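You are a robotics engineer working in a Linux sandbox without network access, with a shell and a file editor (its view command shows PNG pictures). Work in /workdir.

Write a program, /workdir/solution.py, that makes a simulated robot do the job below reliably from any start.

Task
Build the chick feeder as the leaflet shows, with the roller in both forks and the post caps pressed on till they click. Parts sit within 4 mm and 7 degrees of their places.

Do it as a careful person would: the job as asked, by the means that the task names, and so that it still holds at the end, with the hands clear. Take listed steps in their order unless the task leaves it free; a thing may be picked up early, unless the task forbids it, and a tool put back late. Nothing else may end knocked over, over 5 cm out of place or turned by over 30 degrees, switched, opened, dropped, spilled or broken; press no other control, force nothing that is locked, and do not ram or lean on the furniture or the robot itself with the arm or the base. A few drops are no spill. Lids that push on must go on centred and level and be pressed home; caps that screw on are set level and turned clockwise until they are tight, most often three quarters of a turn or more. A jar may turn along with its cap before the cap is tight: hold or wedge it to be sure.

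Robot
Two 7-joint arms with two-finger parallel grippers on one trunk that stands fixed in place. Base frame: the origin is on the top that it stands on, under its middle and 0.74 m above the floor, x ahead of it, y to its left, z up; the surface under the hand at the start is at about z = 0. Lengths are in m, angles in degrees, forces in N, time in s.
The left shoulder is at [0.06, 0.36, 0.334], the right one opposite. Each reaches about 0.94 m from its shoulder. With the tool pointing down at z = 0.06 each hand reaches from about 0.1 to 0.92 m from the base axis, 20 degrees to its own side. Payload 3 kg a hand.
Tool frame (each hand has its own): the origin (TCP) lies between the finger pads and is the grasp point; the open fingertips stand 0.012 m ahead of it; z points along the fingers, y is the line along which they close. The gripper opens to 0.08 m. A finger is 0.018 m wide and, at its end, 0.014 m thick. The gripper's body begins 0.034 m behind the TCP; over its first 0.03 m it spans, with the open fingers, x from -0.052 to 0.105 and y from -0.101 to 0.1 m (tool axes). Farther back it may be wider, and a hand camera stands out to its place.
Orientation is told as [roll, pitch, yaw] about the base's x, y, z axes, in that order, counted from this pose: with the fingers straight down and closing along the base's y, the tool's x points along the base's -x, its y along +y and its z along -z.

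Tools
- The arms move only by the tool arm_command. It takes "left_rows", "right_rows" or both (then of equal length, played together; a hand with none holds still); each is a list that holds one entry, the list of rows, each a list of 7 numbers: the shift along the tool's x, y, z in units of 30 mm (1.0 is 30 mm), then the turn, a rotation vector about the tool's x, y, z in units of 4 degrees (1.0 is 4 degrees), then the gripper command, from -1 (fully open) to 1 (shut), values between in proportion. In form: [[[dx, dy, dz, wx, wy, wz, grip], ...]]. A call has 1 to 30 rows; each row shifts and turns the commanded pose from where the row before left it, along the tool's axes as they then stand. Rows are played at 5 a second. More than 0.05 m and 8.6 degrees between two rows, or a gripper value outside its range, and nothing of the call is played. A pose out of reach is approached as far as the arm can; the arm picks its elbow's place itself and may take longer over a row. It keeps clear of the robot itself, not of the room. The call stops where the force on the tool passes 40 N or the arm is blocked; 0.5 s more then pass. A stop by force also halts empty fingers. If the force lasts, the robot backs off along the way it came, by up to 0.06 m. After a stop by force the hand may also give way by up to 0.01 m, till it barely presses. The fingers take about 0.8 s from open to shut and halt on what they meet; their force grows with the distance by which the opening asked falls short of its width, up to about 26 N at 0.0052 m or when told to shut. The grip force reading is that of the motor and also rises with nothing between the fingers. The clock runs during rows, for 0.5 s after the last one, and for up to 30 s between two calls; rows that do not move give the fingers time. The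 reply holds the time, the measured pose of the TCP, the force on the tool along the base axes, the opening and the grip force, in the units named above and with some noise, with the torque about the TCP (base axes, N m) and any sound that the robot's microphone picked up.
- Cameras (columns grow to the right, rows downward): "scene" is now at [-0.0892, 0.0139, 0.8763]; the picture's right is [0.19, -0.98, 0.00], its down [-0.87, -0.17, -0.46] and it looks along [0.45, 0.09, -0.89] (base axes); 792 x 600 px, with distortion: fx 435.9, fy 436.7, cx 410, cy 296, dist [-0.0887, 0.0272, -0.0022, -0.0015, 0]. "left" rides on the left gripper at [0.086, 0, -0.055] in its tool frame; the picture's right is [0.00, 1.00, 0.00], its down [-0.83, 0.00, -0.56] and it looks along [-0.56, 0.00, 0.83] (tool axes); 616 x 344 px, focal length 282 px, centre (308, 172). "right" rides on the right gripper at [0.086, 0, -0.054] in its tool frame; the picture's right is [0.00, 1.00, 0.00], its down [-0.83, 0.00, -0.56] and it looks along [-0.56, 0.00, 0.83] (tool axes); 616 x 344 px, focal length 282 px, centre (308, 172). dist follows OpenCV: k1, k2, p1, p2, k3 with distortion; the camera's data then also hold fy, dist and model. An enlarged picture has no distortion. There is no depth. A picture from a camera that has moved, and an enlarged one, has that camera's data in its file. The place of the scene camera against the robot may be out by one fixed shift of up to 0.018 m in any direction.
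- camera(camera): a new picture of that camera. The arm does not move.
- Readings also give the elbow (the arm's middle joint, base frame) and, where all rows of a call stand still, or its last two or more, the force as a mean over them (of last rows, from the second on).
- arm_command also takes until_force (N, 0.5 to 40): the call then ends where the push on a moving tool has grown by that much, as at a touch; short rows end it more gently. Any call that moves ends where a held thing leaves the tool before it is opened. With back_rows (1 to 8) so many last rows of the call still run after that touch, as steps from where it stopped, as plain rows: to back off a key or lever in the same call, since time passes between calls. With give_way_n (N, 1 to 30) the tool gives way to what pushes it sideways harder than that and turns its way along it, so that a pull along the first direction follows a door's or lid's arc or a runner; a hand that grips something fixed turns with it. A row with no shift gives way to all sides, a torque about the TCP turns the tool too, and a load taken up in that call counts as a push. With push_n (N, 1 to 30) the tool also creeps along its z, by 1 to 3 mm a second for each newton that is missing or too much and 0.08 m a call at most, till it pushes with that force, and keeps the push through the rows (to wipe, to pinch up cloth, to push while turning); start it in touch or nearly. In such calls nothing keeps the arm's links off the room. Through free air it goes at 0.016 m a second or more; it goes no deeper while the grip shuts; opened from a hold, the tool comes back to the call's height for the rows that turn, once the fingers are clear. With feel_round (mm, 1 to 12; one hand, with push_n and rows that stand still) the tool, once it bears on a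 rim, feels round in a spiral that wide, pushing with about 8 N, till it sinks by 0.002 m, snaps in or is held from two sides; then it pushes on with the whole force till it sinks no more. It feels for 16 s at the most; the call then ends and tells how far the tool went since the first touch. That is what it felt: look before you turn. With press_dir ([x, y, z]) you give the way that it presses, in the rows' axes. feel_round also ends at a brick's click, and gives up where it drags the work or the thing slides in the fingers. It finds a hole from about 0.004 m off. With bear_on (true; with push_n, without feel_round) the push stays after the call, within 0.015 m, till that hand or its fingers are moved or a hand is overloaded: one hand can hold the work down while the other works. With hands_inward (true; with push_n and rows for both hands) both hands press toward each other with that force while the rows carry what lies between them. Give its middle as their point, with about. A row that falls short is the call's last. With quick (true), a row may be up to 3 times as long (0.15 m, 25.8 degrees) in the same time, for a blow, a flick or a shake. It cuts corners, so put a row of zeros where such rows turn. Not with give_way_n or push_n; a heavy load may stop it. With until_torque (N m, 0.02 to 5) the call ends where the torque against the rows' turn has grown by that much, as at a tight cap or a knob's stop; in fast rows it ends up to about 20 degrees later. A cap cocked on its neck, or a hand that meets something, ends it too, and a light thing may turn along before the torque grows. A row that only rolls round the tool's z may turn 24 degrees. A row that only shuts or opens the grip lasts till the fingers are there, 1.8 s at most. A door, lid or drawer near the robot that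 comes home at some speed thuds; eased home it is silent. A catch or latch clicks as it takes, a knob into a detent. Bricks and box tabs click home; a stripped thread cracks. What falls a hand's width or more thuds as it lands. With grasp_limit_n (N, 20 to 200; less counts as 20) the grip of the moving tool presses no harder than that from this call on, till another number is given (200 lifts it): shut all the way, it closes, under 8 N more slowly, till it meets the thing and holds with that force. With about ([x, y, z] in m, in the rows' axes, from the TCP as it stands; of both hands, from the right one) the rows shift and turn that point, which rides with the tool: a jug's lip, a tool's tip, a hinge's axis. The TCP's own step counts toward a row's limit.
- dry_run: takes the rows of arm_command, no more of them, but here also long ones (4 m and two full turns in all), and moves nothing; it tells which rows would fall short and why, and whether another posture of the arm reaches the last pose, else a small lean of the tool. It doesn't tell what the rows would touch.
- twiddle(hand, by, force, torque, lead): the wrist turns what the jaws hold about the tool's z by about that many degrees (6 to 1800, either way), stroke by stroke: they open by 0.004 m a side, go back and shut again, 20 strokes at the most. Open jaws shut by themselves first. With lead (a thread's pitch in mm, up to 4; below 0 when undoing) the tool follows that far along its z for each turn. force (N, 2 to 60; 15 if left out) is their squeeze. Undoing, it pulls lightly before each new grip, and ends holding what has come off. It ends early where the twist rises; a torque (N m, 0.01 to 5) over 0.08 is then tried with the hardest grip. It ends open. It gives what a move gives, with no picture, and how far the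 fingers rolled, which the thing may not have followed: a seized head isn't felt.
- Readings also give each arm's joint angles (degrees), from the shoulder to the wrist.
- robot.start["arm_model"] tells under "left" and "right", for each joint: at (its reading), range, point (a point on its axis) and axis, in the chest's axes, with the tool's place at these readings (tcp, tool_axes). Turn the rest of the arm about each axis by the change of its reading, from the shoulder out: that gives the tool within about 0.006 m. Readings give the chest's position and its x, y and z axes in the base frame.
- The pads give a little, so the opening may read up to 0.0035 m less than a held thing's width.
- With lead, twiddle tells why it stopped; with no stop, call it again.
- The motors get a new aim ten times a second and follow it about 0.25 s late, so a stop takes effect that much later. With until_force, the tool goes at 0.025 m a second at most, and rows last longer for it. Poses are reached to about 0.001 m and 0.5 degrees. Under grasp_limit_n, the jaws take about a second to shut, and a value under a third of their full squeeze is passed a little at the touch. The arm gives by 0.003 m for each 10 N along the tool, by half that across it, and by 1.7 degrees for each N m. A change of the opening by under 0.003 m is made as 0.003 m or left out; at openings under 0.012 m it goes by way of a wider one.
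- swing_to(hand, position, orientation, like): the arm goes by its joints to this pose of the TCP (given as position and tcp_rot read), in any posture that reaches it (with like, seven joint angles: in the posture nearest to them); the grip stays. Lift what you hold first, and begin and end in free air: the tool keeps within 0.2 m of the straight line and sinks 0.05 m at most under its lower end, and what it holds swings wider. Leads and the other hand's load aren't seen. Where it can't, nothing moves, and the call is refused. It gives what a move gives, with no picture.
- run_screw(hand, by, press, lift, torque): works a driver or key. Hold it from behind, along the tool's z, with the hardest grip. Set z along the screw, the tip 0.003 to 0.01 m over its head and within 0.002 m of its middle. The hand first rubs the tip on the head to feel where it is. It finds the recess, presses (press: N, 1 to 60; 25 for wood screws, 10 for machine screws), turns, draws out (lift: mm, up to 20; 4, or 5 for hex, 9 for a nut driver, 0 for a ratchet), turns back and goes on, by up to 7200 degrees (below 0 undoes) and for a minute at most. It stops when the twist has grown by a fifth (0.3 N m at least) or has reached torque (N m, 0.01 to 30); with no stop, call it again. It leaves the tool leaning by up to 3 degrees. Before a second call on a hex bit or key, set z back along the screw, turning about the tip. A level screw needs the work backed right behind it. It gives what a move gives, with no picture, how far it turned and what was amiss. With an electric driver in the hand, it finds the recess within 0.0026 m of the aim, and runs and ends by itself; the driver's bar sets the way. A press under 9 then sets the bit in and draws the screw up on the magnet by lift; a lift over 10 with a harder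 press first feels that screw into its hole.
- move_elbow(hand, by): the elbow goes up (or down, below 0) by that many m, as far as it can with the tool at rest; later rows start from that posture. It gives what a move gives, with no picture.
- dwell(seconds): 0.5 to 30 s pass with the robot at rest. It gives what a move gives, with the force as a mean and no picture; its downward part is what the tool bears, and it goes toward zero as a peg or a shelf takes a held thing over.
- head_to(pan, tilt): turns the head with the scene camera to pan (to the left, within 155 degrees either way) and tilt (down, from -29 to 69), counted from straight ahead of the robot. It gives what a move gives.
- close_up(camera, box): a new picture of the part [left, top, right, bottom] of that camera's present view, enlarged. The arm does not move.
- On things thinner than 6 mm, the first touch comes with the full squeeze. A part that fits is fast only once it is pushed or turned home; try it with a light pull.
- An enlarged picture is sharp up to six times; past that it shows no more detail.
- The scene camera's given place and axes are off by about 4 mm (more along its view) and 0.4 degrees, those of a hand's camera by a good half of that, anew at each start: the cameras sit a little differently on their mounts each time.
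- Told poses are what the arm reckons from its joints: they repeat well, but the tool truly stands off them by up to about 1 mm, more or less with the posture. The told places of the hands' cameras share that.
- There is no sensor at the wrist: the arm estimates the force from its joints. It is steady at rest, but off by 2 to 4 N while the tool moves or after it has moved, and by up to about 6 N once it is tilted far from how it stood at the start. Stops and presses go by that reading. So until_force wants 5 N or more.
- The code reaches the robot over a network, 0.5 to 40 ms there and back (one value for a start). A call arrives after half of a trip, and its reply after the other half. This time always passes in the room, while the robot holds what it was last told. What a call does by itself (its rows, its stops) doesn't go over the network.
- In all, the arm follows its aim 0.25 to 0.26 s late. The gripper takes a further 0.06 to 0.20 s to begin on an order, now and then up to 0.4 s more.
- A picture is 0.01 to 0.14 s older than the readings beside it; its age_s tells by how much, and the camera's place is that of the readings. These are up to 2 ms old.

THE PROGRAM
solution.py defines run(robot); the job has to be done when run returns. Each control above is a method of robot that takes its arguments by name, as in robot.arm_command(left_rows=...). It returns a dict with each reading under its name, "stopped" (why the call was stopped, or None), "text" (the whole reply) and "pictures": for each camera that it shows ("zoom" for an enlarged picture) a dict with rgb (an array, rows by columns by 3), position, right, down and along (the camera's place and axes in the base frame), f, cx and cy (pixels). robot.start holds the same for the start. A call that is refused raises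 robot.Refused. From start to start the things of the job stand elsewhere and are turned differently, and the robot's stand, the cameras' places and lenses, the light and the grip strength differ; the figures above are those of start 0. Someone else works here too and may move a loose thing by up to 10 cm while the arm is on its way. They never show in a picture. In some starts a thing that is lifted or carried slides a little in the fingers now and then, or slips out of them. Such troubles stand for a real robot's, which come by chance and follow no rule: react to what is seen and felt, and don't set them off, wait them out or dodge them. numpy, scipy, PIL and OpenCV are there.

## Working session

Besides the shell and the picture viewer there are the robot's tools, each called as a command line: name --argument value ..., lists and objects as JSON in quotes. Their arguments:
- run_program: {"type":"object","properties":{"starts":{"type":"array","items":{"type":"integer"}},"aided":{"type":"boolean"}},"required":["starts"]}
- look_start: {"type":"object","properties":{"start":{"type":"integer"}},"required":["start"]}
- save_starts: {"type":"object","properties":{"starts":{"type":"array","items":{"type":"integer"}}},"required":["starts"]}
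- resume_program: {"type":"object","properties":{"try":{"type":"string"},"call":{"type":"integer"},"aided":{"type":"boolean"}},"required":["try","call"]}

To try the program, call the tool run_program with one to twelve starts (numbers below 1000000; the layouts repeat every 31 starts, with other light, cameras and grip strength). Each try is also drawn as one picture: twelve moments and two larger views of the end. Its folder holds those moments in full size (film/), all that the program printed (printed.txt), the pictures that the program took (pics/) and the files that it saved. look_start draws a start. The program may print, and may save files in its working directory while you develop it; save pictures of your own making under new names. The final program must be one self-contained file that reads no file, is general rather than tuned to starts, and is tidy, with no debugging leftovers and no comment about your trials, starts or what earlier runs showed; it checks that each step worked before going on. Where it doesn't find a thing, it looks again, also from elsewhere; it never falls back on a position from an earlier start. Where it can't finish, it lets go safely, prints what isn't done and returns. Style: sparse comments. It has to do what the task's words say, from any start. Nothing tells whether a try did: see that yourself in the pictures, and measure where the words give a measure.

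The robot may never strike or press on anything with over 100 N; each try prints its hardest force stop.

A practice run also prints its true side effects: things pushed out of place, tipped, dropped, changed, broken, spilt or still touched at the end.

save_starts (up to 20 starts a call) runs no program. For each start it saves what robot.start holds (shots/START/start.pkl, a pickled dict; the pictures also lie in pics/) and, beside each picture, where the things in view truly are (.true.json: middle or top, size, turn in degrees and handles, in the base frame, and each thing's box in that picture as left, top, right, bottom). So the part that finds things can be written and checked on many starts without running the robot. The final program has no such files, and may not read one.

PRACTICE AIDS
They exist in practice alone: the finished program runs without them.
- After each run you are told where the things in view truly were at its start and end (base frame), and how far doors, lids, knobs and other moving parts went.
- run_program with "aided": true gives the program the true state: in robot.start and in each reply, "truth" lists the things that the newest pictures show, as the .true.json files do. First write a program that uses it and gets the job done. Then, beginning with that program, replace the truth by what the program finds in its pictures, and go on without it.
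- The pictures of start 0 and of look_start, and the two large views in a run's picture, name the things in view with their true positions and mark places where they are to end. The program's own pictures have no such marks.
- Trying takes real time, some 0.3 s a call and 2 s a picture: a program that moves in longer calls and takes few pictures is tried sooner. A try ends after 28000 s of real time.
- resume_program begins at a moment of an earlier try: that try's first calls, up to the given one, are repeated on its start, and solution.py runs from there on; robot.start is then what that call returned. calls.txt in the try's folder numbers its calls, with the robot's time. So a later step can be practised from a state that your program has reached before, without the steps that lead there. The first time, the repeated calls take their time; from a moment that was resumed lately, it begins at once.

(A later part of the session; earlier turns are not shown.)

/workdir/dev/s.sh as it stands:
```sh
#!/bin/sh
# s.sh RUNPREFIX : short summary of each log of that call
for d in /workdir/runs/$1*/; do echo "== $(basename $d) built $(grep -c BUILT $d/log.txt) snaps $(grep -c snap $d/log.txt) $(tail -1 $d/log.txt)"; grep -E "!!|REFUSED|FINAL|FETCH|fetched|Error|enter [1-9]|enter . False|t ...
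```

run_program --starts '[289,290,291,292,293,294,295,296,297,298,299,300]' --aided true

```text
start 289: the program ran to its end; ended at 552 s after 484 calls; force stops 0; side effects: none; picture: runs/080_start289/film.png
truly, at the start (base frame, m): feed trough middle [0.22, 0.02, 0.02], turned 98.0 degrees; wire hoop middle [0.415, -0.15, 0.052], turned -90.0 degrees; wire hoop middle [0.415, -0.194, 0.052], turned -90.0 degrees; wire hoop middle [0.415, -0.238, 0.052], turned -90.0 degrees; wire hoop middle [0.415, -0.282, 0.052], turned -90.0 degrees; wire hoop middle [0.415, -0.326, 0.052], turned -90.0 degrees; trough divider middle [0.28, -0.15, 0.033], turned -90.0 degrees; forked post middle [0.375, 0.48, 0.076], turned -90.0 degrees; trough divider middle [0.28, -0.2, 0.033], turned -90.0 degrees; forked post middle [0.375, 0.405, 0.076], turned -90.0 degrees; guard roller middle [0.34, 0.335, 0.017], turned 0.0 degrees; post cap middle [0.432, -0.395, 0.009], turned -67.0 degrees; post cap middle [0.143, -0.221, 0.009], turned 146.0 degrees; leaflet middle [0.652, 0.006, 0.133], turned -81.0 degrees; feeder base middle [0.385, 0.09, 0.019], turned -90.0 degrees
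truly, at the end (base frame, m): feed trough middle [0.385, 0.09, 0.051], turned 90.0 degrees; wire hoop middle [0.385, 0.09, 0.064], turned -90.0 degrees; wire hoop middle [0.386, -0.006, 0.064], turned -90.0 degrees; wire hoop middle [0.385, 0.042, 0.064], turned -90.0 degrees; wire hoop middle [0.385, 0.138, 0.064], turned -90.0 degrees; wire hoop middle [0.385, 0.186, 0.064], turned -90.0 degrees; trough divider middle [0.386, 0.066, 0.063], turned -90.0 degrees; forked post middle [0.385, -0.053, 0.087], turned 90.0 degrees; trough divider middle [0.385, 0.113, 0.063], turned -90.0 degrees; forked post middle [0.385, 0.233, 0.087], turned -90.0 degrees; guard roller middle [0.385, 0.089, 0.136], turned -90.0 degrees; post cap middle [0.385, -0.053, 0.16], turned 0.0 degrees; post cap middle [0.385, 0.233, 0.16], turned 91.0 degrees
The feeder is built.

start 290: the program ran to its end; ended at 587 s after 532 calls; force stops 0; side effects: none; picture: runs/080_start290/film.png
truly, at the start (base frame, m): feed trough middle [0.175, 0.051, 0.02], turned -118.0 degrees; wire hoop middle [0.415, -0.249, 0.052], turned -90.0 degrees; wire hoop middle [0.415, -0.293, 0.052], turned -90.0 degrees; wire hoop middle [0.415, -0.337, 0.052], turned -90.0 degrees; wire hoop middle [0.415, -0.381, 0.052], turned -90.0 degrees; wire hoop middle [0.415, -0.425, 0.052], turned -90.0 degrees; trough divider middle [0.28, -0.25, 0.033], turned -90.0 degrees; forked post middle [0.375, 0.38, 0.076], turned -90.0 degrees; trough divider middle [0.28, -0.3, 0.033], turned -90.0 degrees; forked post middle [0.375, 0.305, 0.076], turned -90.0 degrees; guard roller middle [0.34, 0.235, 0.017], turned 0.0 degrees; post cap middle [0.161, -0.245, 0.009], turned -11.0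 degrees; post cap middle [0.525, -0.137, 0.009], turned -32.0 degrees; leaflet middle [0.686, 0.025, 0.133], turned -87.0 degrees; feeder base middle [0.385, -0.01, 0.019], turned -90.0 degrees
truly, at the end (base frame, m): feed trough middle [0.385, -0.011, 0.051], turned -90.0 degrees; wire hoop middle [0.385, -0.104, 0.064], turned -90.0 degrees; wire hoop middle [0.385, -0.058, 0.064], turned -90.0 degrees; wire hoop middle [0.386, -0.01, 0.064], turned -90.0 degrees; wire hoop middle [0.386, 0.086, 0.064], turned -90.0 degrees; wire hoop middle [0.385, 0.036, 0.064], turned -90.0 degrees; trough divider middle [0.385, -0.035, 0.063], turned -90.0 degrees; forked post middle [0.385, 0.133, 0.087], turned -90.0 degrees; trough divider middle [0.385, 0.013, 0.063], turned -90.0 degrees; forked post middle [0.385, -0.153, 0.087], turned -90.0 degrees; guard roller middle [0.386, -0.011, 0.136], turned -90.0 degrees; post cap middle [0.385, 0.133, 0.16], turned -90.0 degrees; post cap middle [0.385, -0.153, 0.16], turned 0.0 degrees
The feeder is built.

start 291: the program ran to its end; ended at 619 s after 531 calls; force stops 0; side effects: none; picture: runs/080_start291/film.png
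truly, at the start (base frame, m): feed trough middle [0.116, 0.03, 0.02], turned 80.0 degrees; wire hoop middle [0.415, -0.15, 0.052], turned -90.0 degrees; wire hoop middle [0.415, -0.194, 0.052], turned -90.0 degrees; wire hoop middle [0.415, -0.238, 0.052], turned -90.0 degrees; wire hoop middle [0.415, -0.282, 0.052], turned -90.0 degrees; wire hoop middle [0.415, -0.326, 0.052], turned -90.0 degrees; trough divider middle [0.28, -0.15, 0.033], turned -90.0 degrees; forked post middle [0.375, 0.48, 0.076], turned -90.0 degrees; trough divider middle [0.28, -0.2, 0.033], turned -90.0 degrees; forked post middle [0.375, 0.405, 0.076], turned -90.0 degrees; guard roller middle [0.34, 0.335, 0.017], turned 0.0 degrees; post cap middle [0.317, -0.278, 0.009], turned 115.0 degrees; post cap middle [0.22, -0.019, 0.009], turned 33.0 degrees; leaflet middle [0.621, -0.003, 0.133], turned -85.0 degrees; feeder base middle [0.385, 0.09, 0.019], turned -90.0 degrees
truly, at the end (base frame, m): feed trough middle [0.385, 0.09, 0.051], turned 90.0 degrees; wire hoop middle [0.385, -0.006, 0.064], turned -90.0 degrees; wire hoop middle [0.385, 0.042, 0.064], turned -90.0 degrees; wire hoop middle [0.385, 0.09, 0.064], turned -90.0 degrees; wire hoop middle [0.385, 0.138, 0.064], turned -90.0 degrees; wire hoop middle [0.385, 0.186, 0.064], turned -90.0 degrees; trough divider middle [0.385, 0.066, 0.063], turned -90.0 degrees; forked post middle [0.385, -0.053, 0.087], turned 90.0 degrees; trough divider middle [0.385, 0.114, 0.063], turned -90.0 degrees; forked post middle [0.385, 0.233, 0.087], turned -90.0 degrees; guard roller middle [0.385, 0.09, 0.136], turned -90.0 degrees; post cap middle [0.385, 0.233, 0.16], turned -180.0 degrees; post cap middle [0.385, -0.053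, 0.16], turned 0.0 degrees
The feeder is built.

start 292: the program ran to its end; ended at 640 s after 706 calls; force stops 0; side effects: none; picture: runs/080_start292/film.png
truly, at the start (base frame, m): feed trough middle [0.24, -0.21, 0.02], turned -90.0 degrees; wire hoop middle [0.415, -0.45, 0.052], turned -90.0 degrees; wire hoop middle [0.415, -0.494, 0.052], turned -90.0 degrees; wire hoop middle [0.415, -0.538, 0.052], turned -90.0 degrees; wire hoop middle [0.415, -0.582, 0.052], turned -90.0 degrees; wire hoop middle [0.415, -0.626, 0.052], turned -90.0 degrees; trough divider middle [0.28, -0.45, 0.033], turned -90.0 degrees; forked post middle [0.375, 0.18, 0.076], turned -90.0 degrees; trough divider middle [0.28, -0.5, 0.033], turned -90.0 degrees; forked post middle [0.375, 0.105, 0.076], turned -90.0 degrees; guard roller middle [0.127, -0.142, 0.013], turned 87.0 degrees; leaflet middle [0.607, -0.161, 0.133], turned -77.0 degrees; feeder base middle [0.385, -0.21, 0.019], turned -90.0 degrees
truly, at the end (base frame, m): feed trough middle [0.385, -0.21, 0.051], turned -90.0 degrees; wire hoop middle [0.385, -0.306, 0.064], turned -90.0 degrees; wire hoop middle [0.386, -0.259, 0.064], turned -90.0 degrees; wire hoop middle [0.385, -0.209, 0.064], turned -90.0 degrees; wire hoop middle [0.385, -0.161, 0.064], turned -90.0 degrees; wire hoop middle [0.385, -0.114, 0.064], turned -90.0 degrees; trough divider middle [0.385, -0.186, 0.063], turned -90.0 degrees; forked post middle [0.385, -0.067, 0.087], turned -90.0 degrees; trough divider middle [0.384, -0.235, 0.063], turned -90.0 degrees; forked post middle [0.385, -0.353, 0.087], turned -90.0 degrees; guard roller middle [0.385, -0.211, 0.136], turned 90.0 degrees; post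 cap middle [0.385, -0.353, 0.16], turned 180.0 degrees; post cap middle [0.385, -0.067, 0.16], turned 0.0 degrees
The feeder is built.

start 293: the program ran to its end; ended at 592 s after 696 calls; force stops 0; side effects: none; picture: runs/080_start293/film.png
truly, at the start (base frame, m): feed trough middle [0.131, -0.134, 0.02], turned 74.0 degrees; wire hoop middle [0.415, -0.05, 0.052], turned -90.0 degrees; wire hoop middle [0.415, -0.094, 0.052], turned -90.0 degrees; wire hoop middle [0.415, -0.138, 0.052], turned -90.0 degrees; wire hoop middle [0.415, -0.182, 0.052], turned -90.0 degrees; wire hoop middle [0.415, -0.226, 0.052], turned -90.0 degrees; trough divider middle [0.28, -0.05, 0.033], turned -90.0 degrees; forked post middle [0.375, 0.58, 0.076], turned -90.0 degrees; trough divider middle [0.28, -0.1, 0.033], turned -90.0 degrees; forked post middle [0.375, 0.505, 0.076], turned -90.0 degrees; guard roller middle [0.253, 0.259, 0.013], turned -99.0 degrees; post cap middle [0.187, 0.047, 0.009], turned -146.0 degrees; post cap middle [0.253, -0.258, 0.009], turned -18.0 degrees; leaflet middle [0.625, 0.213, 0.133], turned -77.0 degrees; feeder base middle [0.385, 0.19, 0.019], turned -90.0 degrees
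truly, at the end (base frame, m): feed trough middle [0.384, 0.19, 0.051], turned 90.0 degrees; wire hoop middle [0.385, 0.094, 0.064], turned -90.0 degrees; wire hoop middle [0.385, 0.24, 0.064], turned -90.0 degrees; wire hoop middle [0.385, 0.142, 0.064], turned -91.0 degrees; wire hoop middle [0.385, 0.189, 0.064], turned -90.0 degrees; wire hoop middle [0.386, 0.286, 0.064], turned -90.0 degrees; trough divider middle [0.384, 0.166, 0.063], turned -90.0 degrees; forked post middle [0.385, 0.047, 0.087], turned 90.0 degrees; trough divider middle [0.385, 0.214, 0.063], turned -90.0 degrees; forked post middle [0.385, 0.333, 0.087], turned -90.0 degrees; guard roller middle [0.385, 0.19, 0.136], turned -90.0 degrees; post cap middle [0.385, 0.047, 0.16], turned 180.0 degrees; post cap middle [0.385, 0.333, 0.16], turned 0.0 degrees
The feeder is built.

start 294: the program ran to its end; ended at 1083 s after 777 calls; force stops 1, the hardest at 40 N; side effects: none; picture: runs/080_start294/film.png
truly, at the start (base frame, m): feed trough middle [0.146, -0.172, 0.02], turned 29.0 degrees; wire hoop middle [0.415, -0.35, 0.052], turned -90.0 degrees; wire hoop middle [0.415, -0.394, 0.052], turned -90.0 degrees; wire hoop middle [0.415, -0.438, 0.052], turned -90.0 degrees; wire hoop middle [0.415, -0.482, 0.052], turned -90.0 degrees; wire hoop middle [0.415, -0.526, 0.052], turned -90.0 degrees; trough divider middle [0.28, -0.35, 0.033], turned -90.0 degrees; forked post middle [0.375, 0.28, 0.076], turned -90.0 degrees; trough divider middle [0.28, -0.4, 0.033], turned -90.0 degrees; forked post middle [0.375, 0.205, 0.076], turned -90.0 degrees; guard roller middle [0.172, 0.158, 0.013], turned -102.0 degrees; post cap middle [0.479, -0.591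, 0.009], turned -51.0 degrees; post cap middle [0.604, -0.416, 0.009], turned 118.0 degrees; leaflet middle [0.67, -0.135, 0.133], turned -86.0 degrees; feeder base middle [0.385, -0.11, 0.019], turned -90.0 degrees
truly, at the end (base frame, m): feed trough middle [0.386, -0.109, 0.051], turned -90.0 degrees; wire hoop middle [0.386, -0.208, 0.064], turned -90.0 degrees; wire hoop middle [0.386, -0.014, 0.064], turned -90.0 degrees; wire hoop middle [0.385, -0.158, 0.064], turned -90.0 degrees; wire hoop middle [0.385, -0.11, 0.064], turned -90.0 degrees; wire hoop middle [0.385, -0.062, 0.064], turned -90.0 degrees; trough divider middle [0.387, -0.134, 0.063], turned 90.0 degrees; forked post middle [0.386, 0.033, 0.087], turned 90.0 degrees; trough divider middle [0.387, -0.086, 0.063], turned -90.0 degrees; forked post middle [0.385, -0.253, 0.087], turned -90.0 degrees; guard roller middle [0.386, -0.112, 0.136], turned -90.0 degrees; post cap middle [0.385, -0.253, 0.16], turned 0.0 degrees; post cap middle [0.386, 0.033, 0.16], turned -180.0 degrees
The feeder is built.

start 295: the program ran to its end; ended at 644 s after 673 calls; force stops 0; side effects: none; picture: runs/080_start295/film.png
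truly, at the start (base frame, m): feed trough middle [0.168, -0.089, 0.02], turned 76.0 degrees; wire hoop middle [0.365, -0.299, 0.052], turned -90.0 degrees; wire hoop middle [0.365, -0.343, 0.052], turned -90.0 degrees; wire hoop middle [0.365, -0.387, 0.052], turned -90.0 degrees; wire hoop middle [0.365, -0.431, 0.052], turned -90.0 degrees; wire hoop middle [0.365, -0.475, 0.052], turned -90.0 degrees; trough divider middle [0.23, -0.3, 0.033], turned -90.0 degrees; forked post middle [0.325, 0.33, 0.076], turned -90.0 degrees; trough divider middle [0.23, -0.35, 0.033], turned -90.0 degrees; forked post middle [0.325, 0.255, 0.076], turned -90.0 degrees; guard roller middle [0.086, 0.143, 0.013], turned -27.0 degrees; post cap middle [0.184, -0.254, 0.009], turned 155.0 degrees; leaflet middle [0.604, -0.128, 0.133], turned -99.0 degrees; feeder base middle [0.335, -0.06, 0.019], turned -90.0 degrees
truly, at the end (base frame, m): feed trough middle [0.335, -0.06, 0.051], turned 90.0 degrees; wire hoop middle [0.335, -0.156, 0.064], turned -89.0 degrees; wire hoop middle [0.335, -0.108, 0.064], turned -90.0 degrees; wire hoop middle [0.335, 0.038, 0.064], turned -90.0 degrees; wire hoop middle [0.335, -0.06, 0.064], turned -90.0 degrees; wire hoop middle [0.336, -0.013, 0.064], turned -90.0 degrees; trough divider middle [0.335, -0.084, 0.063], turned -90.0 degrees; forked post middle [0.335, 0.083, 0.087], turned -90.0 degrees; trough divider middle [0.335, -0.036, 0.063], turned -90.0 degrees; forked post middle [0.335, -0.202, 0.087], turned -90.0 degrees; guard roller middle [0.335, -0.06, 0.136], turned -90.0 degrees; post cap middle [0.335, -0.203, 0.16], turned 180.0 degrees; post cap middle [0.335, 0.083, 0.16], turned 90.0 degrees
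The feeder is built.

start 296: the program ran to its end; ended at 605 s after 523 calls; force stops 0; side effects: none; picture: runs/080_start296/film.png
truly, at the start (base frame, m): feed trough middle [0.138, 0.053, 0.02], turned -107.0 degrees; wire hoop middle [0.415, -0.25, 0.052], turned -90.0 degrees; wire hoop middle [0.415, -0.294, 0.052], turned -90.0 degrees; wire hoop middle [0.415, -0.338, 0.052], turned -90.0 degrees; wire hoop middle [0.415, -0.382, 0.052], turned -90.0 degrees; wire hoop middle [0.415, -0.426, 0.052], turned -90.0 degrees; trough divider middle [0.28, -0.25, 0.033], turned -90.0 degrees; forked post middle [0.375, 0.38, 0.076], turned -90.0 degrees; trough divider middle [0.28, -0.3, 0.033], turned -90.0 degrees; forked post middle [0.375, 0.305, 0.076], turned -90.0 degrees; guard roller middle [0.504, 0.025, 0.013], turned -98.0 degrees; post cap middle [0.303, -0.406, 0.009], turned 64.0 degrees; post cap middle [0.119, -0.195, 0.009], turned -3.0 degrees; leaflet middle [0.666, -0.073, 0.133], turned -88.0 degrees; feeder base middle [0.385, -0.01, 0.019], turned -90.0 degrees
truly, at the end (base frame, m): feed trough middle [0.385, -0.01, 0.051], turned -90.0 degrees; wire hoop middle [0.386, -0.106, 0.064], turned -90.0 degrees; wire hoop middle [0.385, -0.057, 0.064], turned -90.0 degrees; wire hoop middle [0.385, -0.011, 0.064], turned -90.0 degrees; wire hoop middle [0.385, 0.086, 0.064], turned -90.0 degrees; wire hoop middle [0.385, 0.036, 0.064], turned -90.0 degrees; trough divider middle [0.385, -0.035, 0.063], turned -90.0 degrees; forked post middle [0.385, 0.133, 0.087], turned -90.0 degrees; trough divider middle [0.384, 0.013, 0.063], turned -90.0 degrees; forked post middle [0.385, -0.153, 0.087],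 turned -90.0 degrees; guard roller middle [0.385, -0.011, 0.136], turned 90.0 degrees; post cap middle [0.385, 0.133, 0.16], turned -180.0 degrees; post cap middle [0.385, -0.153, 0.16], turned 0.0 degrees
The feeder is built.

start 297: the program ran to its end; ended at 596 s after 586 calls; force stops 0; side effects: none; picture: runs/080_start297/film.png
truly, at the start (base frame, m): feed trough middle [0.134, 0.129, 0.02], turned 90.0 degrees; wire hoop middle [0.415, -0.049, 0.052], turned -90.0 degrees; wire hoop middle [0.415, -0.093, 0.052], turned -90.0 degrees; wire hoop middle [0.415, -0.137, 0.052], turned -90.0 degrees; wire hoop middle [0.415, -0.181, 0.052], turned -90.0 degrees; wire hoop middle [0.415, -0.225, 0.052], turned -90.0 degrees; trough divider middle [0.28, -0.05, 0.033], turned -90.0 degrees; forked post middle [0.375, 0.58, 0.076], turned -90.0 degrees; trough divider middle [0.28, -0.1, 0.033], turned -90.0 degrees; forked post middle [0.375, 0.505, 0.076], turned -90.0 degrees; guard roller middle [0.265, 0.171, 0.013], turned -95.0 degrees; post cap middle [0.196, -0.105, 0.009], turned -38.0 degrees; post cap middle [0.057, -0.179, 0.009], turned -87.0 degrees; feeder base middle [0.385, 0.19, 0.019], turned -90.0 degrees; leaflet middle [0.653, 0.135, 0.133], turned -94.0 degrees
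truly, at the end (base frame, m): feed trough middle [0.386, 0.19, 0.051], turned 90.0 degrees; wire hoop middle [0.385, 0.094, 0.064], turned -90.0 degrees; wire hoop middle [0.385, 0.19, 0.064], turned -90.0 degrees; wire hoop middle [0.385, 0.142, 0.064], turned -90.0 degrees; wire hoop middle [0.385, 0.24, 0.064], turned -90.0 degrees; wire hoop middle [0.385, 0.286, 0.064], turned -90.0 degrees; trough divider middle [0.386, 0.166, 0.063], turned -90.0 degrees; forked post middle [0.385, 0.047, 0.087], turned 90.0 degrees; trough divider middle [0.386, 0.214, 0.063], turned -90.0 degrees; forked post middle [0.385, 0.333, 0.087], turned -90.0 degrees; guard roller middle [0.385, 0.191, 0.136], turned -90.0 degrees; post cap middle [0.385, 0.047, 0.16], turned 0.0 degrees; post cap middle [0.385, 0.333, 0.16], turned 179.0 degrees
The feeder is built.

start 298: the program ran to its end; ended at 679 s after 580 calls; force stops 0; side effects: none; picture: runs/080_start298/film.png
truly, at the start (base frame, m): feed trough middle [0.176, 0.002, 0.02], turned 100.0 degrees; wire hoop middle [0.415, -0.249, 0.052], turned -90.0 degrees; wire hoop middle [0.415, -0.293, 0.052], turned -90.0 degrees; wire hoop middle [0.415, -0.337, 0.052], turned -90.0 degrees; wire hoop middle [0.415, -0.381, 0.052], turned -90.0 degrees; wire hoop middle [0.415, -0.425, 0.052], turned -90.0 degrees; trough divider middle [0.28, -0.25, 0.033], turned -90.0 degrees; forked post middle [0.375, 0.38, 0.076], turned -90.0 degrees; trough divider middle [0.28, -0.3, 0.033], turned -90.0 degrees; forked post middle [0.375, 0.305, 0.076], turned -90.0 degrees; guard roller middle [0.528, 0.249, 0.013], turned 89.0 degrees; post cap middle [0.32, -0.354, 0.009], turned -5.0 degrees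; post cap middle [0.316, -0.455, 0.009], turned -134.0 degrees; leaflet middle [0.643, -0.14, 0.133], turned -91.0 degrees; feeder base middle [0.385, -0.01, 0.019], turned -90.0 degrees
truly, at the end (base frame, m): feed trough middle [0.386, -0.011, 0.051], turned 90.0 degrees; wire hoop middle [0.385, -0.106, 0.064], turned -90.0 degrees; wire hoop middle [0.386, -0.06, 0.064], turned -90.0 degrees; wire hoop middle [0.386, -0.01, 0.064], turned -90.0 degrees; wire hoop middle [0.385, 0.086, 0.064], turned -90.0 degrees; wire hoop middle [0.386, 0.04, 0.064], turned -90.0 degrees; trough divider middle [0.387, -0.034, 0.063], turned -90.0 degrees; forked post middle [0.385, 0.133, 0.087], turned -90.0 degrees; trough divider middle [0.387, 0.013, 0.063], turned -90.0 degrees; forked post middle [0.386, -0.153, 0.087], turned -90.0 degrees; guard roller middle [0.387, -0.009, 0.136], turned 90.0 degrees; post cap middle [0.385, 0.133, 0.16], turned -1.0 degrees; post cap middle [0.386, -0.153, 0.16], turned -90.0 degrees
The feeder is built.

start 299: the program ran to its end; ended at 572 s after 499 calls; force stops 0; side effects: none; picture: runs/080_start299/film.png
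truly, at the start (base frame, m): feed trough middle [0.134, 0.087, 0.02], turned 104.0 degrees; wire hoop middle [0.415, -0.15, 0.052], turned -90.0 degrees; wire hoop middle [0.415, -0.194, 0.052], turned -90.0 degrees; wire hoop middle [0.415, -0.238, 0.052], turned -90.0 degrees; wire hoop middle [0.415, -0.282, 0.052], turned -90.0 degrees; wire hoop middle [0.415, -0.326, 0.052], turned -90.0 degrees; trough divider middle [0.28, -0.15, 0.033], turned -90.0 degrees; forked post middle [0.375, 0.48, 0.076], turned -90.0 degrees; trough divider middle [0.28, -0.2, 0.033], turned -90.0 degrees; forked post middle [0.375, 0.405, 0.076], turned -90.0 degrees; guard roller middle [0.34, 0.335, 0.017], turned 0.0 degrees; post cap middle [0.236, -0.021, 0.009], turned 57.0 degrees; post cap middle [0.31, -0.278, 0.009], turned 20.0 degrees; leaflet middle [0.615, 0.076, 0.133], turned -99.0 degrees; feeder base middle [0.385, 0.09, 0.019], turned -90.0 degrees
truly, at the end (base frame, m): feed trough middle [0.386, 0.09, 0.051], turned 90.0 degrees; wire hoop middle [0.385, -0.006, 0.064], turned -90.0 degrees; wire hoop middle [0.386, 0.042, 0.064], turned -90.0 degrees; wire hoop middle [0.386, 0.09, 0.064], turned -90.0 degrees; wire hoop middle [0.386, 0.138, 0.064], turned -90.0 degrees; wire hoop middle [0.385, 0.186, 0.064], turned -90.0 degrees; trough divider middle [0.386, 0.066, 0.063], turned -90.0 degrees; forked post middle [0.385, -0.053, 0.087], turned 90.0 degrees; trough divider middle [0.386, 0.114, 0.063], turned -90.0 degrees; forked post middle [0.385, 0.233, 0.087], turned -90.0 degrees; guard roller middle [0.385, 0.088, 0.136], turned -90.0 degrees; post cap middle [0.385, 0.233, 0.16], turned 90.0 degrees; post cap middle [0.385, -0.053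, 0.16], turned 0.0 degrees
The feeder is built.

start 300: the program ran to its end; ended at 552 s after 486 calls; force stops 0; side effects: none; picture: runs/080_start300/film.png
truly, at the start (base frame, m): feed trough middle [0.171, 0.153, 0.02], turned -112.0 degrees; wire hoop middle [0.415, -0.149, 0.052], turned -90.0 degrees; wire hoop middle [0.415, -0.193, 0.052], turned -90.0 degrees; wire hoop middle [0.415, -0.237, 0.052], turned -90.0 degrees; wire hoop middle [0.415, -0.281, 0.052], turned -90.0 degrees; wire hoop middle [0.415, -0.325, 0.052], turned -90.0 degrees; trough divider middle [0.28, -0.15, 0.033], turned -90.0 degrees; forked post middle [0.375, 0.48, 0.076], turned -90.0 degrees; trough divider middle [0.28, -0.2, 0.033], turned -90.0 degrees; forked post middle [0.375, 0.405, 0.076], turned -90.0 degrees; guard roller middle [0.34, 0.335, 0.017], turned 0.0 degrees; post cap middle [0.357, -0.426, 0.009], turned -149.0 degrees; post cap middle [0.216, -0.023, 0.009], turned -155.0 degrees; leaflet middle [0.617, 0.004, 0.133], turned -78.0 degrees; feeder base middle [0.385, 0.09, 0.019], turned -90.0 degrees
truly, at the end (base frame, m): feed trough middle [0.385, 0.091, 0.051], turned -90.0 degrees; wire hoop middle [0.385, -0.004, 0.064], turned -90.0 degrees; wire hoop middle [0.385, 0.042, 0.064], turned -90.0 degrees; wire hoop middle [0.385, 0.092, 0.064], turned -90.0 degrees; wire hoop middle [0.385, 0.14, 0.064], turned -90.0 degrees; wire hoop middle [0.385, 0.186, 0.064], turned -90.0 degrees; trough divider middle [0.385, 0.066, 0.063], turned -90.0 degrees; forked post middle [0.386, -0.053, 0.087], turned 90.0 degrees; trough divider middle [0.386, 0.115, 0.063], turned -90.0 degrees; forked post middle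 [0.385, 0.233, 0.087], turned -90.0 degrees; guard roller middle [0.386, 0.09, 0.136], turned -90.0 degrees; post cap middle [0.385, 0.233, 0.16], turned -89.0 degrees; post cap middle [0.386, -0.053, 0.16], turned 180.0 degrees
The feeder is built.
```

```bash
cd /workdir; dev/s.sh 080; grep -h MISFIT runs/080*/log.txt | cut -c1-220; python3 dev/t108.py 080
```

```text
== 080_start289 built 13 snaps 2 END t=552 calls 484 real 698 cpu 49
 FINAL trough 0.0/0 divider 1.0/0 hoop 1.0/0 post 0.5/0 roller 1.0/0 cap 0.0/0
== 080_start290 built 13 snaps 2 END t=587 calls 532 real 716 cpu 52
 FINAL trough 1.0/0 divider 1.0/0 hoop 2.0/3 post 0.5/0 roller 1.4/0 cap 0.0/0
== 080_start291 built 13 snaps 2 END t=619 calls 531 real 773 cpu 75
 !! Dropped the post slipped out of the fingers
 #338 REFUSED swing_to {'hand': 'left', 'position': [0.6280890828932657, 0.5790090192266243, 0.3274591943157794
 !! Refusal the left arm cannot swing there: it found no way there; nothing moved
 #339 REFUSED swing_to {'hand': 'left', 'position': [0.5469996670608777, 0.6933332989457097, 0.2399523649208366
 !! Refusal the left arm cannot swing there: it found no way there; nothing moved
 FINAL trough 0.0/0 divider 0.0/0 hoop 0.0/0 post 0.5/0 roller 0.0/0 cap 0.0/0
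== 080_start292 built 13 snaps 2 END t=639 calls 706 real 809 cpu 79
 FETCH cap [93.2 -532.6 0.0][0.0 0.0 -10.6]
 fetched True [590.1 -520.7 0.0][-0.1 -0.0 79.5]
 FINAL trough 0.0/0 divider 1.4/0 hoop 1.4/2 post 0.5/0 roller 1.0/0 cap 0.0/0
== 080_start293 built 13 snaps 2 END t=592 calls 696 real 778 cpu 52
 FETCH roller [253.0 258.9 15.0][0.0 0.0 -99.4]
 fetched True [150.2 160.3 13.0][0.1 -0.1 -9.3]
 FINAL trough 1.0/0 divider 1.0/0 hoop 2.0/3 post 0.5/0 roller 0.0/1 cap 0.0/0
== 080_start294 built 13 snaps 2 END t=1082 calls 777 real 1143 cpu 235
 !! Dropped the divider slipped out of the fingers
      4 !! Trouble the divider was not gripped well: the jaws are 56 mm apart
 FETCH divider [386.1 -133.9 70.8][43.8 -89.3 -133.8]
 fetched True [535.4 135.3 2.5][73.8 -89.9 165.9]
 !! Dropped the post slipped out of the fingers
 !! Trouble the post was not gripped well: the jaws are 32 mm apart
 FINAL trough 1.4/0 divider 2.0/0 hoop 2.2/3 post 1.1/0 roller 2.2/0 cap 1.0/0
== 080_start295 built 13 snaps 2 END t=643 calls 673 real 798 cpu 77
 FETCH cap [183.8 -254.2 0.0][0.0 0.0 -115.8]
 fetched False [183.8 -254.2 0.0][0.0 0.0 -115.8]
 FETCH cap [183.8 -254.2 0.0][0.0 0.0 -115.8]
 fetched True [150.4 -160.9 0.0][0.0 -0.0 -115.8]
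 #624 REFUSED swing_to {'hand': 'right', 'position': [0.5163546483072087, -0.2178963504773308, 0.17094459239445
 !! Refusal the right arm cannot swing there: it found no way there; nothing moved
 FINAL trough 0.0/0 divider 0.0/0 hoop 2.0/3 post 1.1/0 roller 0.0/0 cap 0.0/0
== 080_start296 built 13 snaps 2 END t=604 calls 523 real 716 cpu 53
 FETCH roller [502.3 25.5 15.0][0.0 0.0 81.7]
 fetched True [550.8 360.1 13.0][0.1 0.4 81.8]
 FINAL trough 0.0/0 divider 1.4/0 hoop 2.0/3 post 0.5/0 roller 1.0/0 cap 0.0/0
== 080_start297 built 13 snaps 2 END t=596 calls 586 real 730 cpu 53
 FETCH roller [264.1 170.6 15.0][0.0 0.0 -95.4]
 fetched True [230.1 160.2 13.0][-0.2 -0.0 -95.2]
 #528 REFUSED swing_to {'hand': 'left', 'position': [0.05715050731845458, -0.17944460116927263, 0.1019204813213
 !! Refusal the left arm cannot swing there: it found no way there; nothing moved
 FINAL trough 1.0/0 divider 1.0/0 hoop 2.0/3 post 0.5/0 roller 1.0/0 cap 0.0/0
== 080_start298 built 13 snaps 2 END t=678 calls 580 real 784 cpu 82
 !! Dropped the trough slipped out of the fingers
 !! Trouble the trough was not gripped well: the jaws are 21 mm apart
 !! Moved the cap lies otherwise than it seemed
 FINAL trough 1.4/0 divider 2.2/0 hoop 2.2/3 post 1.1/0 roller 2.2/0 cap 1.0/0
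== 080_start299 built 13 snaps 2 END t=572 calls 499 real 719 cpu 54
 FINAL trough 1.0/0 divider 1.0/0 hoop 1.0/0 post 0.5/0 roller 2.0/0 cap 0.0/0
== 080_start300 built 13 snaps 2 END t=551 calls 486 real 702 cpu 54
 FINAL trough 1.0/0 divider 1.4/0 hoop 2.0/3 post 1.1/0 roller 1.0/0 cap 1.0/0
  MISFIT 0.7 roller est [-0.7 0.2 -0.0] true [0.1 -0.0 117.0] | cap est [0.2 0.3 0.1] true [0.1 0.2 141.1] | cap est [0.2 0.2 -0.2] true [0.1 -0.3 140.9] sup [0.83 0.81 0.85] len 0.76
  MISFIT 1.6 roller est [-1.6 -0.3 0.0] true [-1.0 -0.0 117.0] | cap est [0.1 0.3 0.1] true [0.1 0.2 141.1] | cap est [0.3 0.2 -0.2] true [0.1 -0.2 140.9] sup [0.79 0.82 0.83] len 0.82
  MISFIT 2.4 roller est [2.4 0.1 -0.0] true [2.1 0.0 117.0] | cap est [0.2 0.1 -0.1] true [0.1 -0.3 141.1] | cap est [0.2 0.1 -0.1] true [0.1 0.3 140.9] sup [0.71 0.80 0.78] len 0.69
  MISFIT 2.7 roller est [-2.7 -0.7 0.0] true [-1.9 -1.0 117.0] | cap est [-0.1 0.1 -0.1] true [0.1 -0.2 141.1] | cap est [0.1 -0.0 -0.1] true [0.1 0.3 140.9] sup [0.77 0.82 0.78] len 0.74
  MISFIT 0.2 roller est [-0.2 -0.7 0.0] true [-1.0 -1.0 117.0] | cap est [-0.2 0.1 -0.1] true [0.1 -0.3 141.1] | cap est [0.1 0.0 -0.1] true [0.1 0.3 140.9] sup [0.76 0.81 0.79] len 0.52
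  MISFIT 0.9 roller est [-0.9 -0.0 -0.0] true [0.0 0.0 117.0] | cap est [-0.0 -0.2 -0.0] true [0.0 0.1 141.0] | cap est [0.2 -0.3 -0.0] true [0.0 -0.1 141.0] sup [0.78 0.79 0.80] len 0.70
  MISFIT 0.7 roller est [0.7 -0.2 -0.0] true [0.0 0.0 117.0] | cap est [0.1 -0.2 -0.0] true [0.0 0.0 141.0] | cap est [0.1 -0.3 -0.0] true [0.0 0.0 141.0] sup [0.74 0.79 0.84] len 0.61
  MISFIT 0.7 roller est [0.2 -0.1 -0.0] true [-0.0 -0.0 117.0] | cap est [0.1 0.2 -0.0] true [-0.0 -0.3 141.0] | cap est [0.7 -0.1 -0.0] true [1.0 0.2 141.0] sup [0.76 0.77 0.79] len 0.61
  MISFIT 0.5 roller est [-0.5 0.1 -0.0] true [-1.0 0.0 117.0] | cap est [0.1 0.4 -0.0] true [-0.0 -0.3 141.0] | cap est [0.4 -0.1 -0.0] true [-0.0 0.3 141.0] sup [0.76 0.80 0.76] len 0.81
  MISFIT 0.8 roller est [-0.8 -0.6 0.1] true [0.0 0.0 117.0] | cap est [0.6 -0.4 0.0] true [0.0 -0.3 141.0] | cap est [-0.3 0.2 -0.1] true [-1.0 0.3 141.0] sup [0.80 0.71 0.86] len 0.63
  MISFIT 0.6 roller est [0.2 -0.5 0.0] true [0.0 -0.0 117.0] | cap est [0.6 -0.4 0.0] true [0.0 -0.4 141.0] | cap est [0.3 0.2 -0.1] true [0.0 0.3 141.0] sup [0.81 0.70 0.84] len 0.62
  MISFIT 0.8 roller est [0.8 0.1 0.1] true [0.0 0.0 117.0] | cap est [-0.2 0.5 0.1] true [0.0 -0.3 141.0] | cap est [-0.3 0.0 -0.0] true [0.0 -0.7 141.0] sup [0.78 0.74 0.76] len 0.65
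  MISFIT 1.4 roller est [-1.4 -0.1 0.1] true [-2.0 -1.0 117.0] | cap est [-0.4 0.4 0.1] true [0.0 -0.3 141.0] | cap est [-0.3 0.0 -0.0] true [0.0 -0.7 141.0] sup [0.82 0.72 0.76] len 0.75
  MISFIT 0.3 roller est [-0.1 -0.7 0.1] true [0.0 -1.0 117.0] | cap est [0.3 -0.1 0.0] true [1.0 -0.1 141.0] | cap est [0.1 -0.2 -0.3] true [0.0 0.0 141.0] sup [0.82 0.79 0.78] len 0.74
  MISFIT 0.2 roller est [0.0 0.1 -0.0] true [0.0 -0.0 117.0] | cap est [0.2 -0.0 0.0] true [0.0 -0.1 141.0] | cap est [0.2 -0.2 -0.3] true [0.0 0.0 141.0] sup [0.81 0.80 0.80] len 0.62
  MISFIT 1.6 roller est [-1.6 -0.4 0.0] true [-2.0 -0.0 117.0] | cap est [-0.5 -0.3 0.3] true [0.0 0.0 141.0] | cap est [-1.1 -0.0 -0.0] true [-1.0 -0.0 141.0] sup [0.74 0.76 0.79] len 0.55
  MISFIT 0.9 roller est [-0.9 -0.3 0.0] true [-1.0 -0.0 117.0] | cap est [-0.5 -0.2 0.3] true [0.0 0.1 141.0] | cap est [-0.1 -0.0 -0.0] true [0.0 -0.1 141.0] sup [0.77 0.79 0.77] len 0.70
  MISFIT 0.3 roller est [0.1 0.4 -0.0] true [1.0 0.0 117.0] | cap est [-0.0 0.4 -0.0] true [-0.0 0.0 141.0] | cap est [0.3 0.5 -0.1] true [-0.0 -0.0 141.0] sup [0.75 0.79 0.86] len 0.52
  MISFIT 0.4 roller est [-0.3 0.3 -0.1] true [1.0 0.0 117.0] | cap est [-0.3 0.5 -0.1] true [-0.0 0.2 141.0] | cap est [0.4 0.5 -0.1] true [-0.0 -0.2 141.0] sup [0.78 0.85 0.86] len 0.64
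  MISFIT 1.2 roller est [1.2 0.5 -0.0] true [1.0 1.0 117.0] | cap est [1.0 0.1 -0.1] true [1.0 0.7 141.0] | cap est [-0.5 0.3 -0.1] true [-1.0 0.3 141.0] sup [0.72 0.77 0.76] len 0.62
  MISFIT 1.1 roller est [1.1 -0.7 0.0] true [1.0 -1.0 117.0] | cap est [-0.1 -0.1 -0.0] true [-0.0 0.5 141.0] | cap est [0.1 0.3 -0.1] true [-0.0 0.5 141.0] sup [0.74 0.81 0.75] len 0.48
  MISFIT 0.4 roller est [0.3 -0.2 0.0] true [1.0 0.0 117.0] | cap est [0.4 -0.1 0.0] true [-0.1 0.0 140.9] | cap est [0.4 0.6 -0.1] true [-0.1 0.0 141.1] sup [0.79 0.75 0.79] len 0.80
  MISFIT 2.5 roller est [-2.5 0.2 0.0] true [-2.1 0.0 117.0] | cap est [0.1 -0.1 0.0] true [-0.1 0.1 140.9] | cap est [0.4 0.6 -0.1] true [-0.1 -0.0 141.1] sup [0.79 0.75 0.74] len 0.67
  MISFIT 0.6 roller est [-0.4 -0.4 0.0] true [-0.1 -0.0 117.0] | cap est [0.6 -0.4 -0.0] true [0.9 -0.7 140.9] | cap est [0.6 -0.4 -0.0] true [-0.1 -0.3 141.1] sup [0.76 0.77 0.80] len 0.80
  MISFIT 0.7 roller est [-0.7 -0.7 0.0] true [-0.1 -1.0 117.0] | cap est [0.2 -0.3 -0.0] true [-0.1 -0.8 140.9] | cap est [0.5 -0.4 -0.0] true [-0.1 -0.2 141.1] sup [0.74 0.80 0.82] len 0.67
cap outward [(0, 24)]
cap across [(0, 21), (1, 3)]
roller [(0, 4), (1, 6), (2, 2)]
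roller drift [(0, 2), (1, 7), (2, 3)]
```

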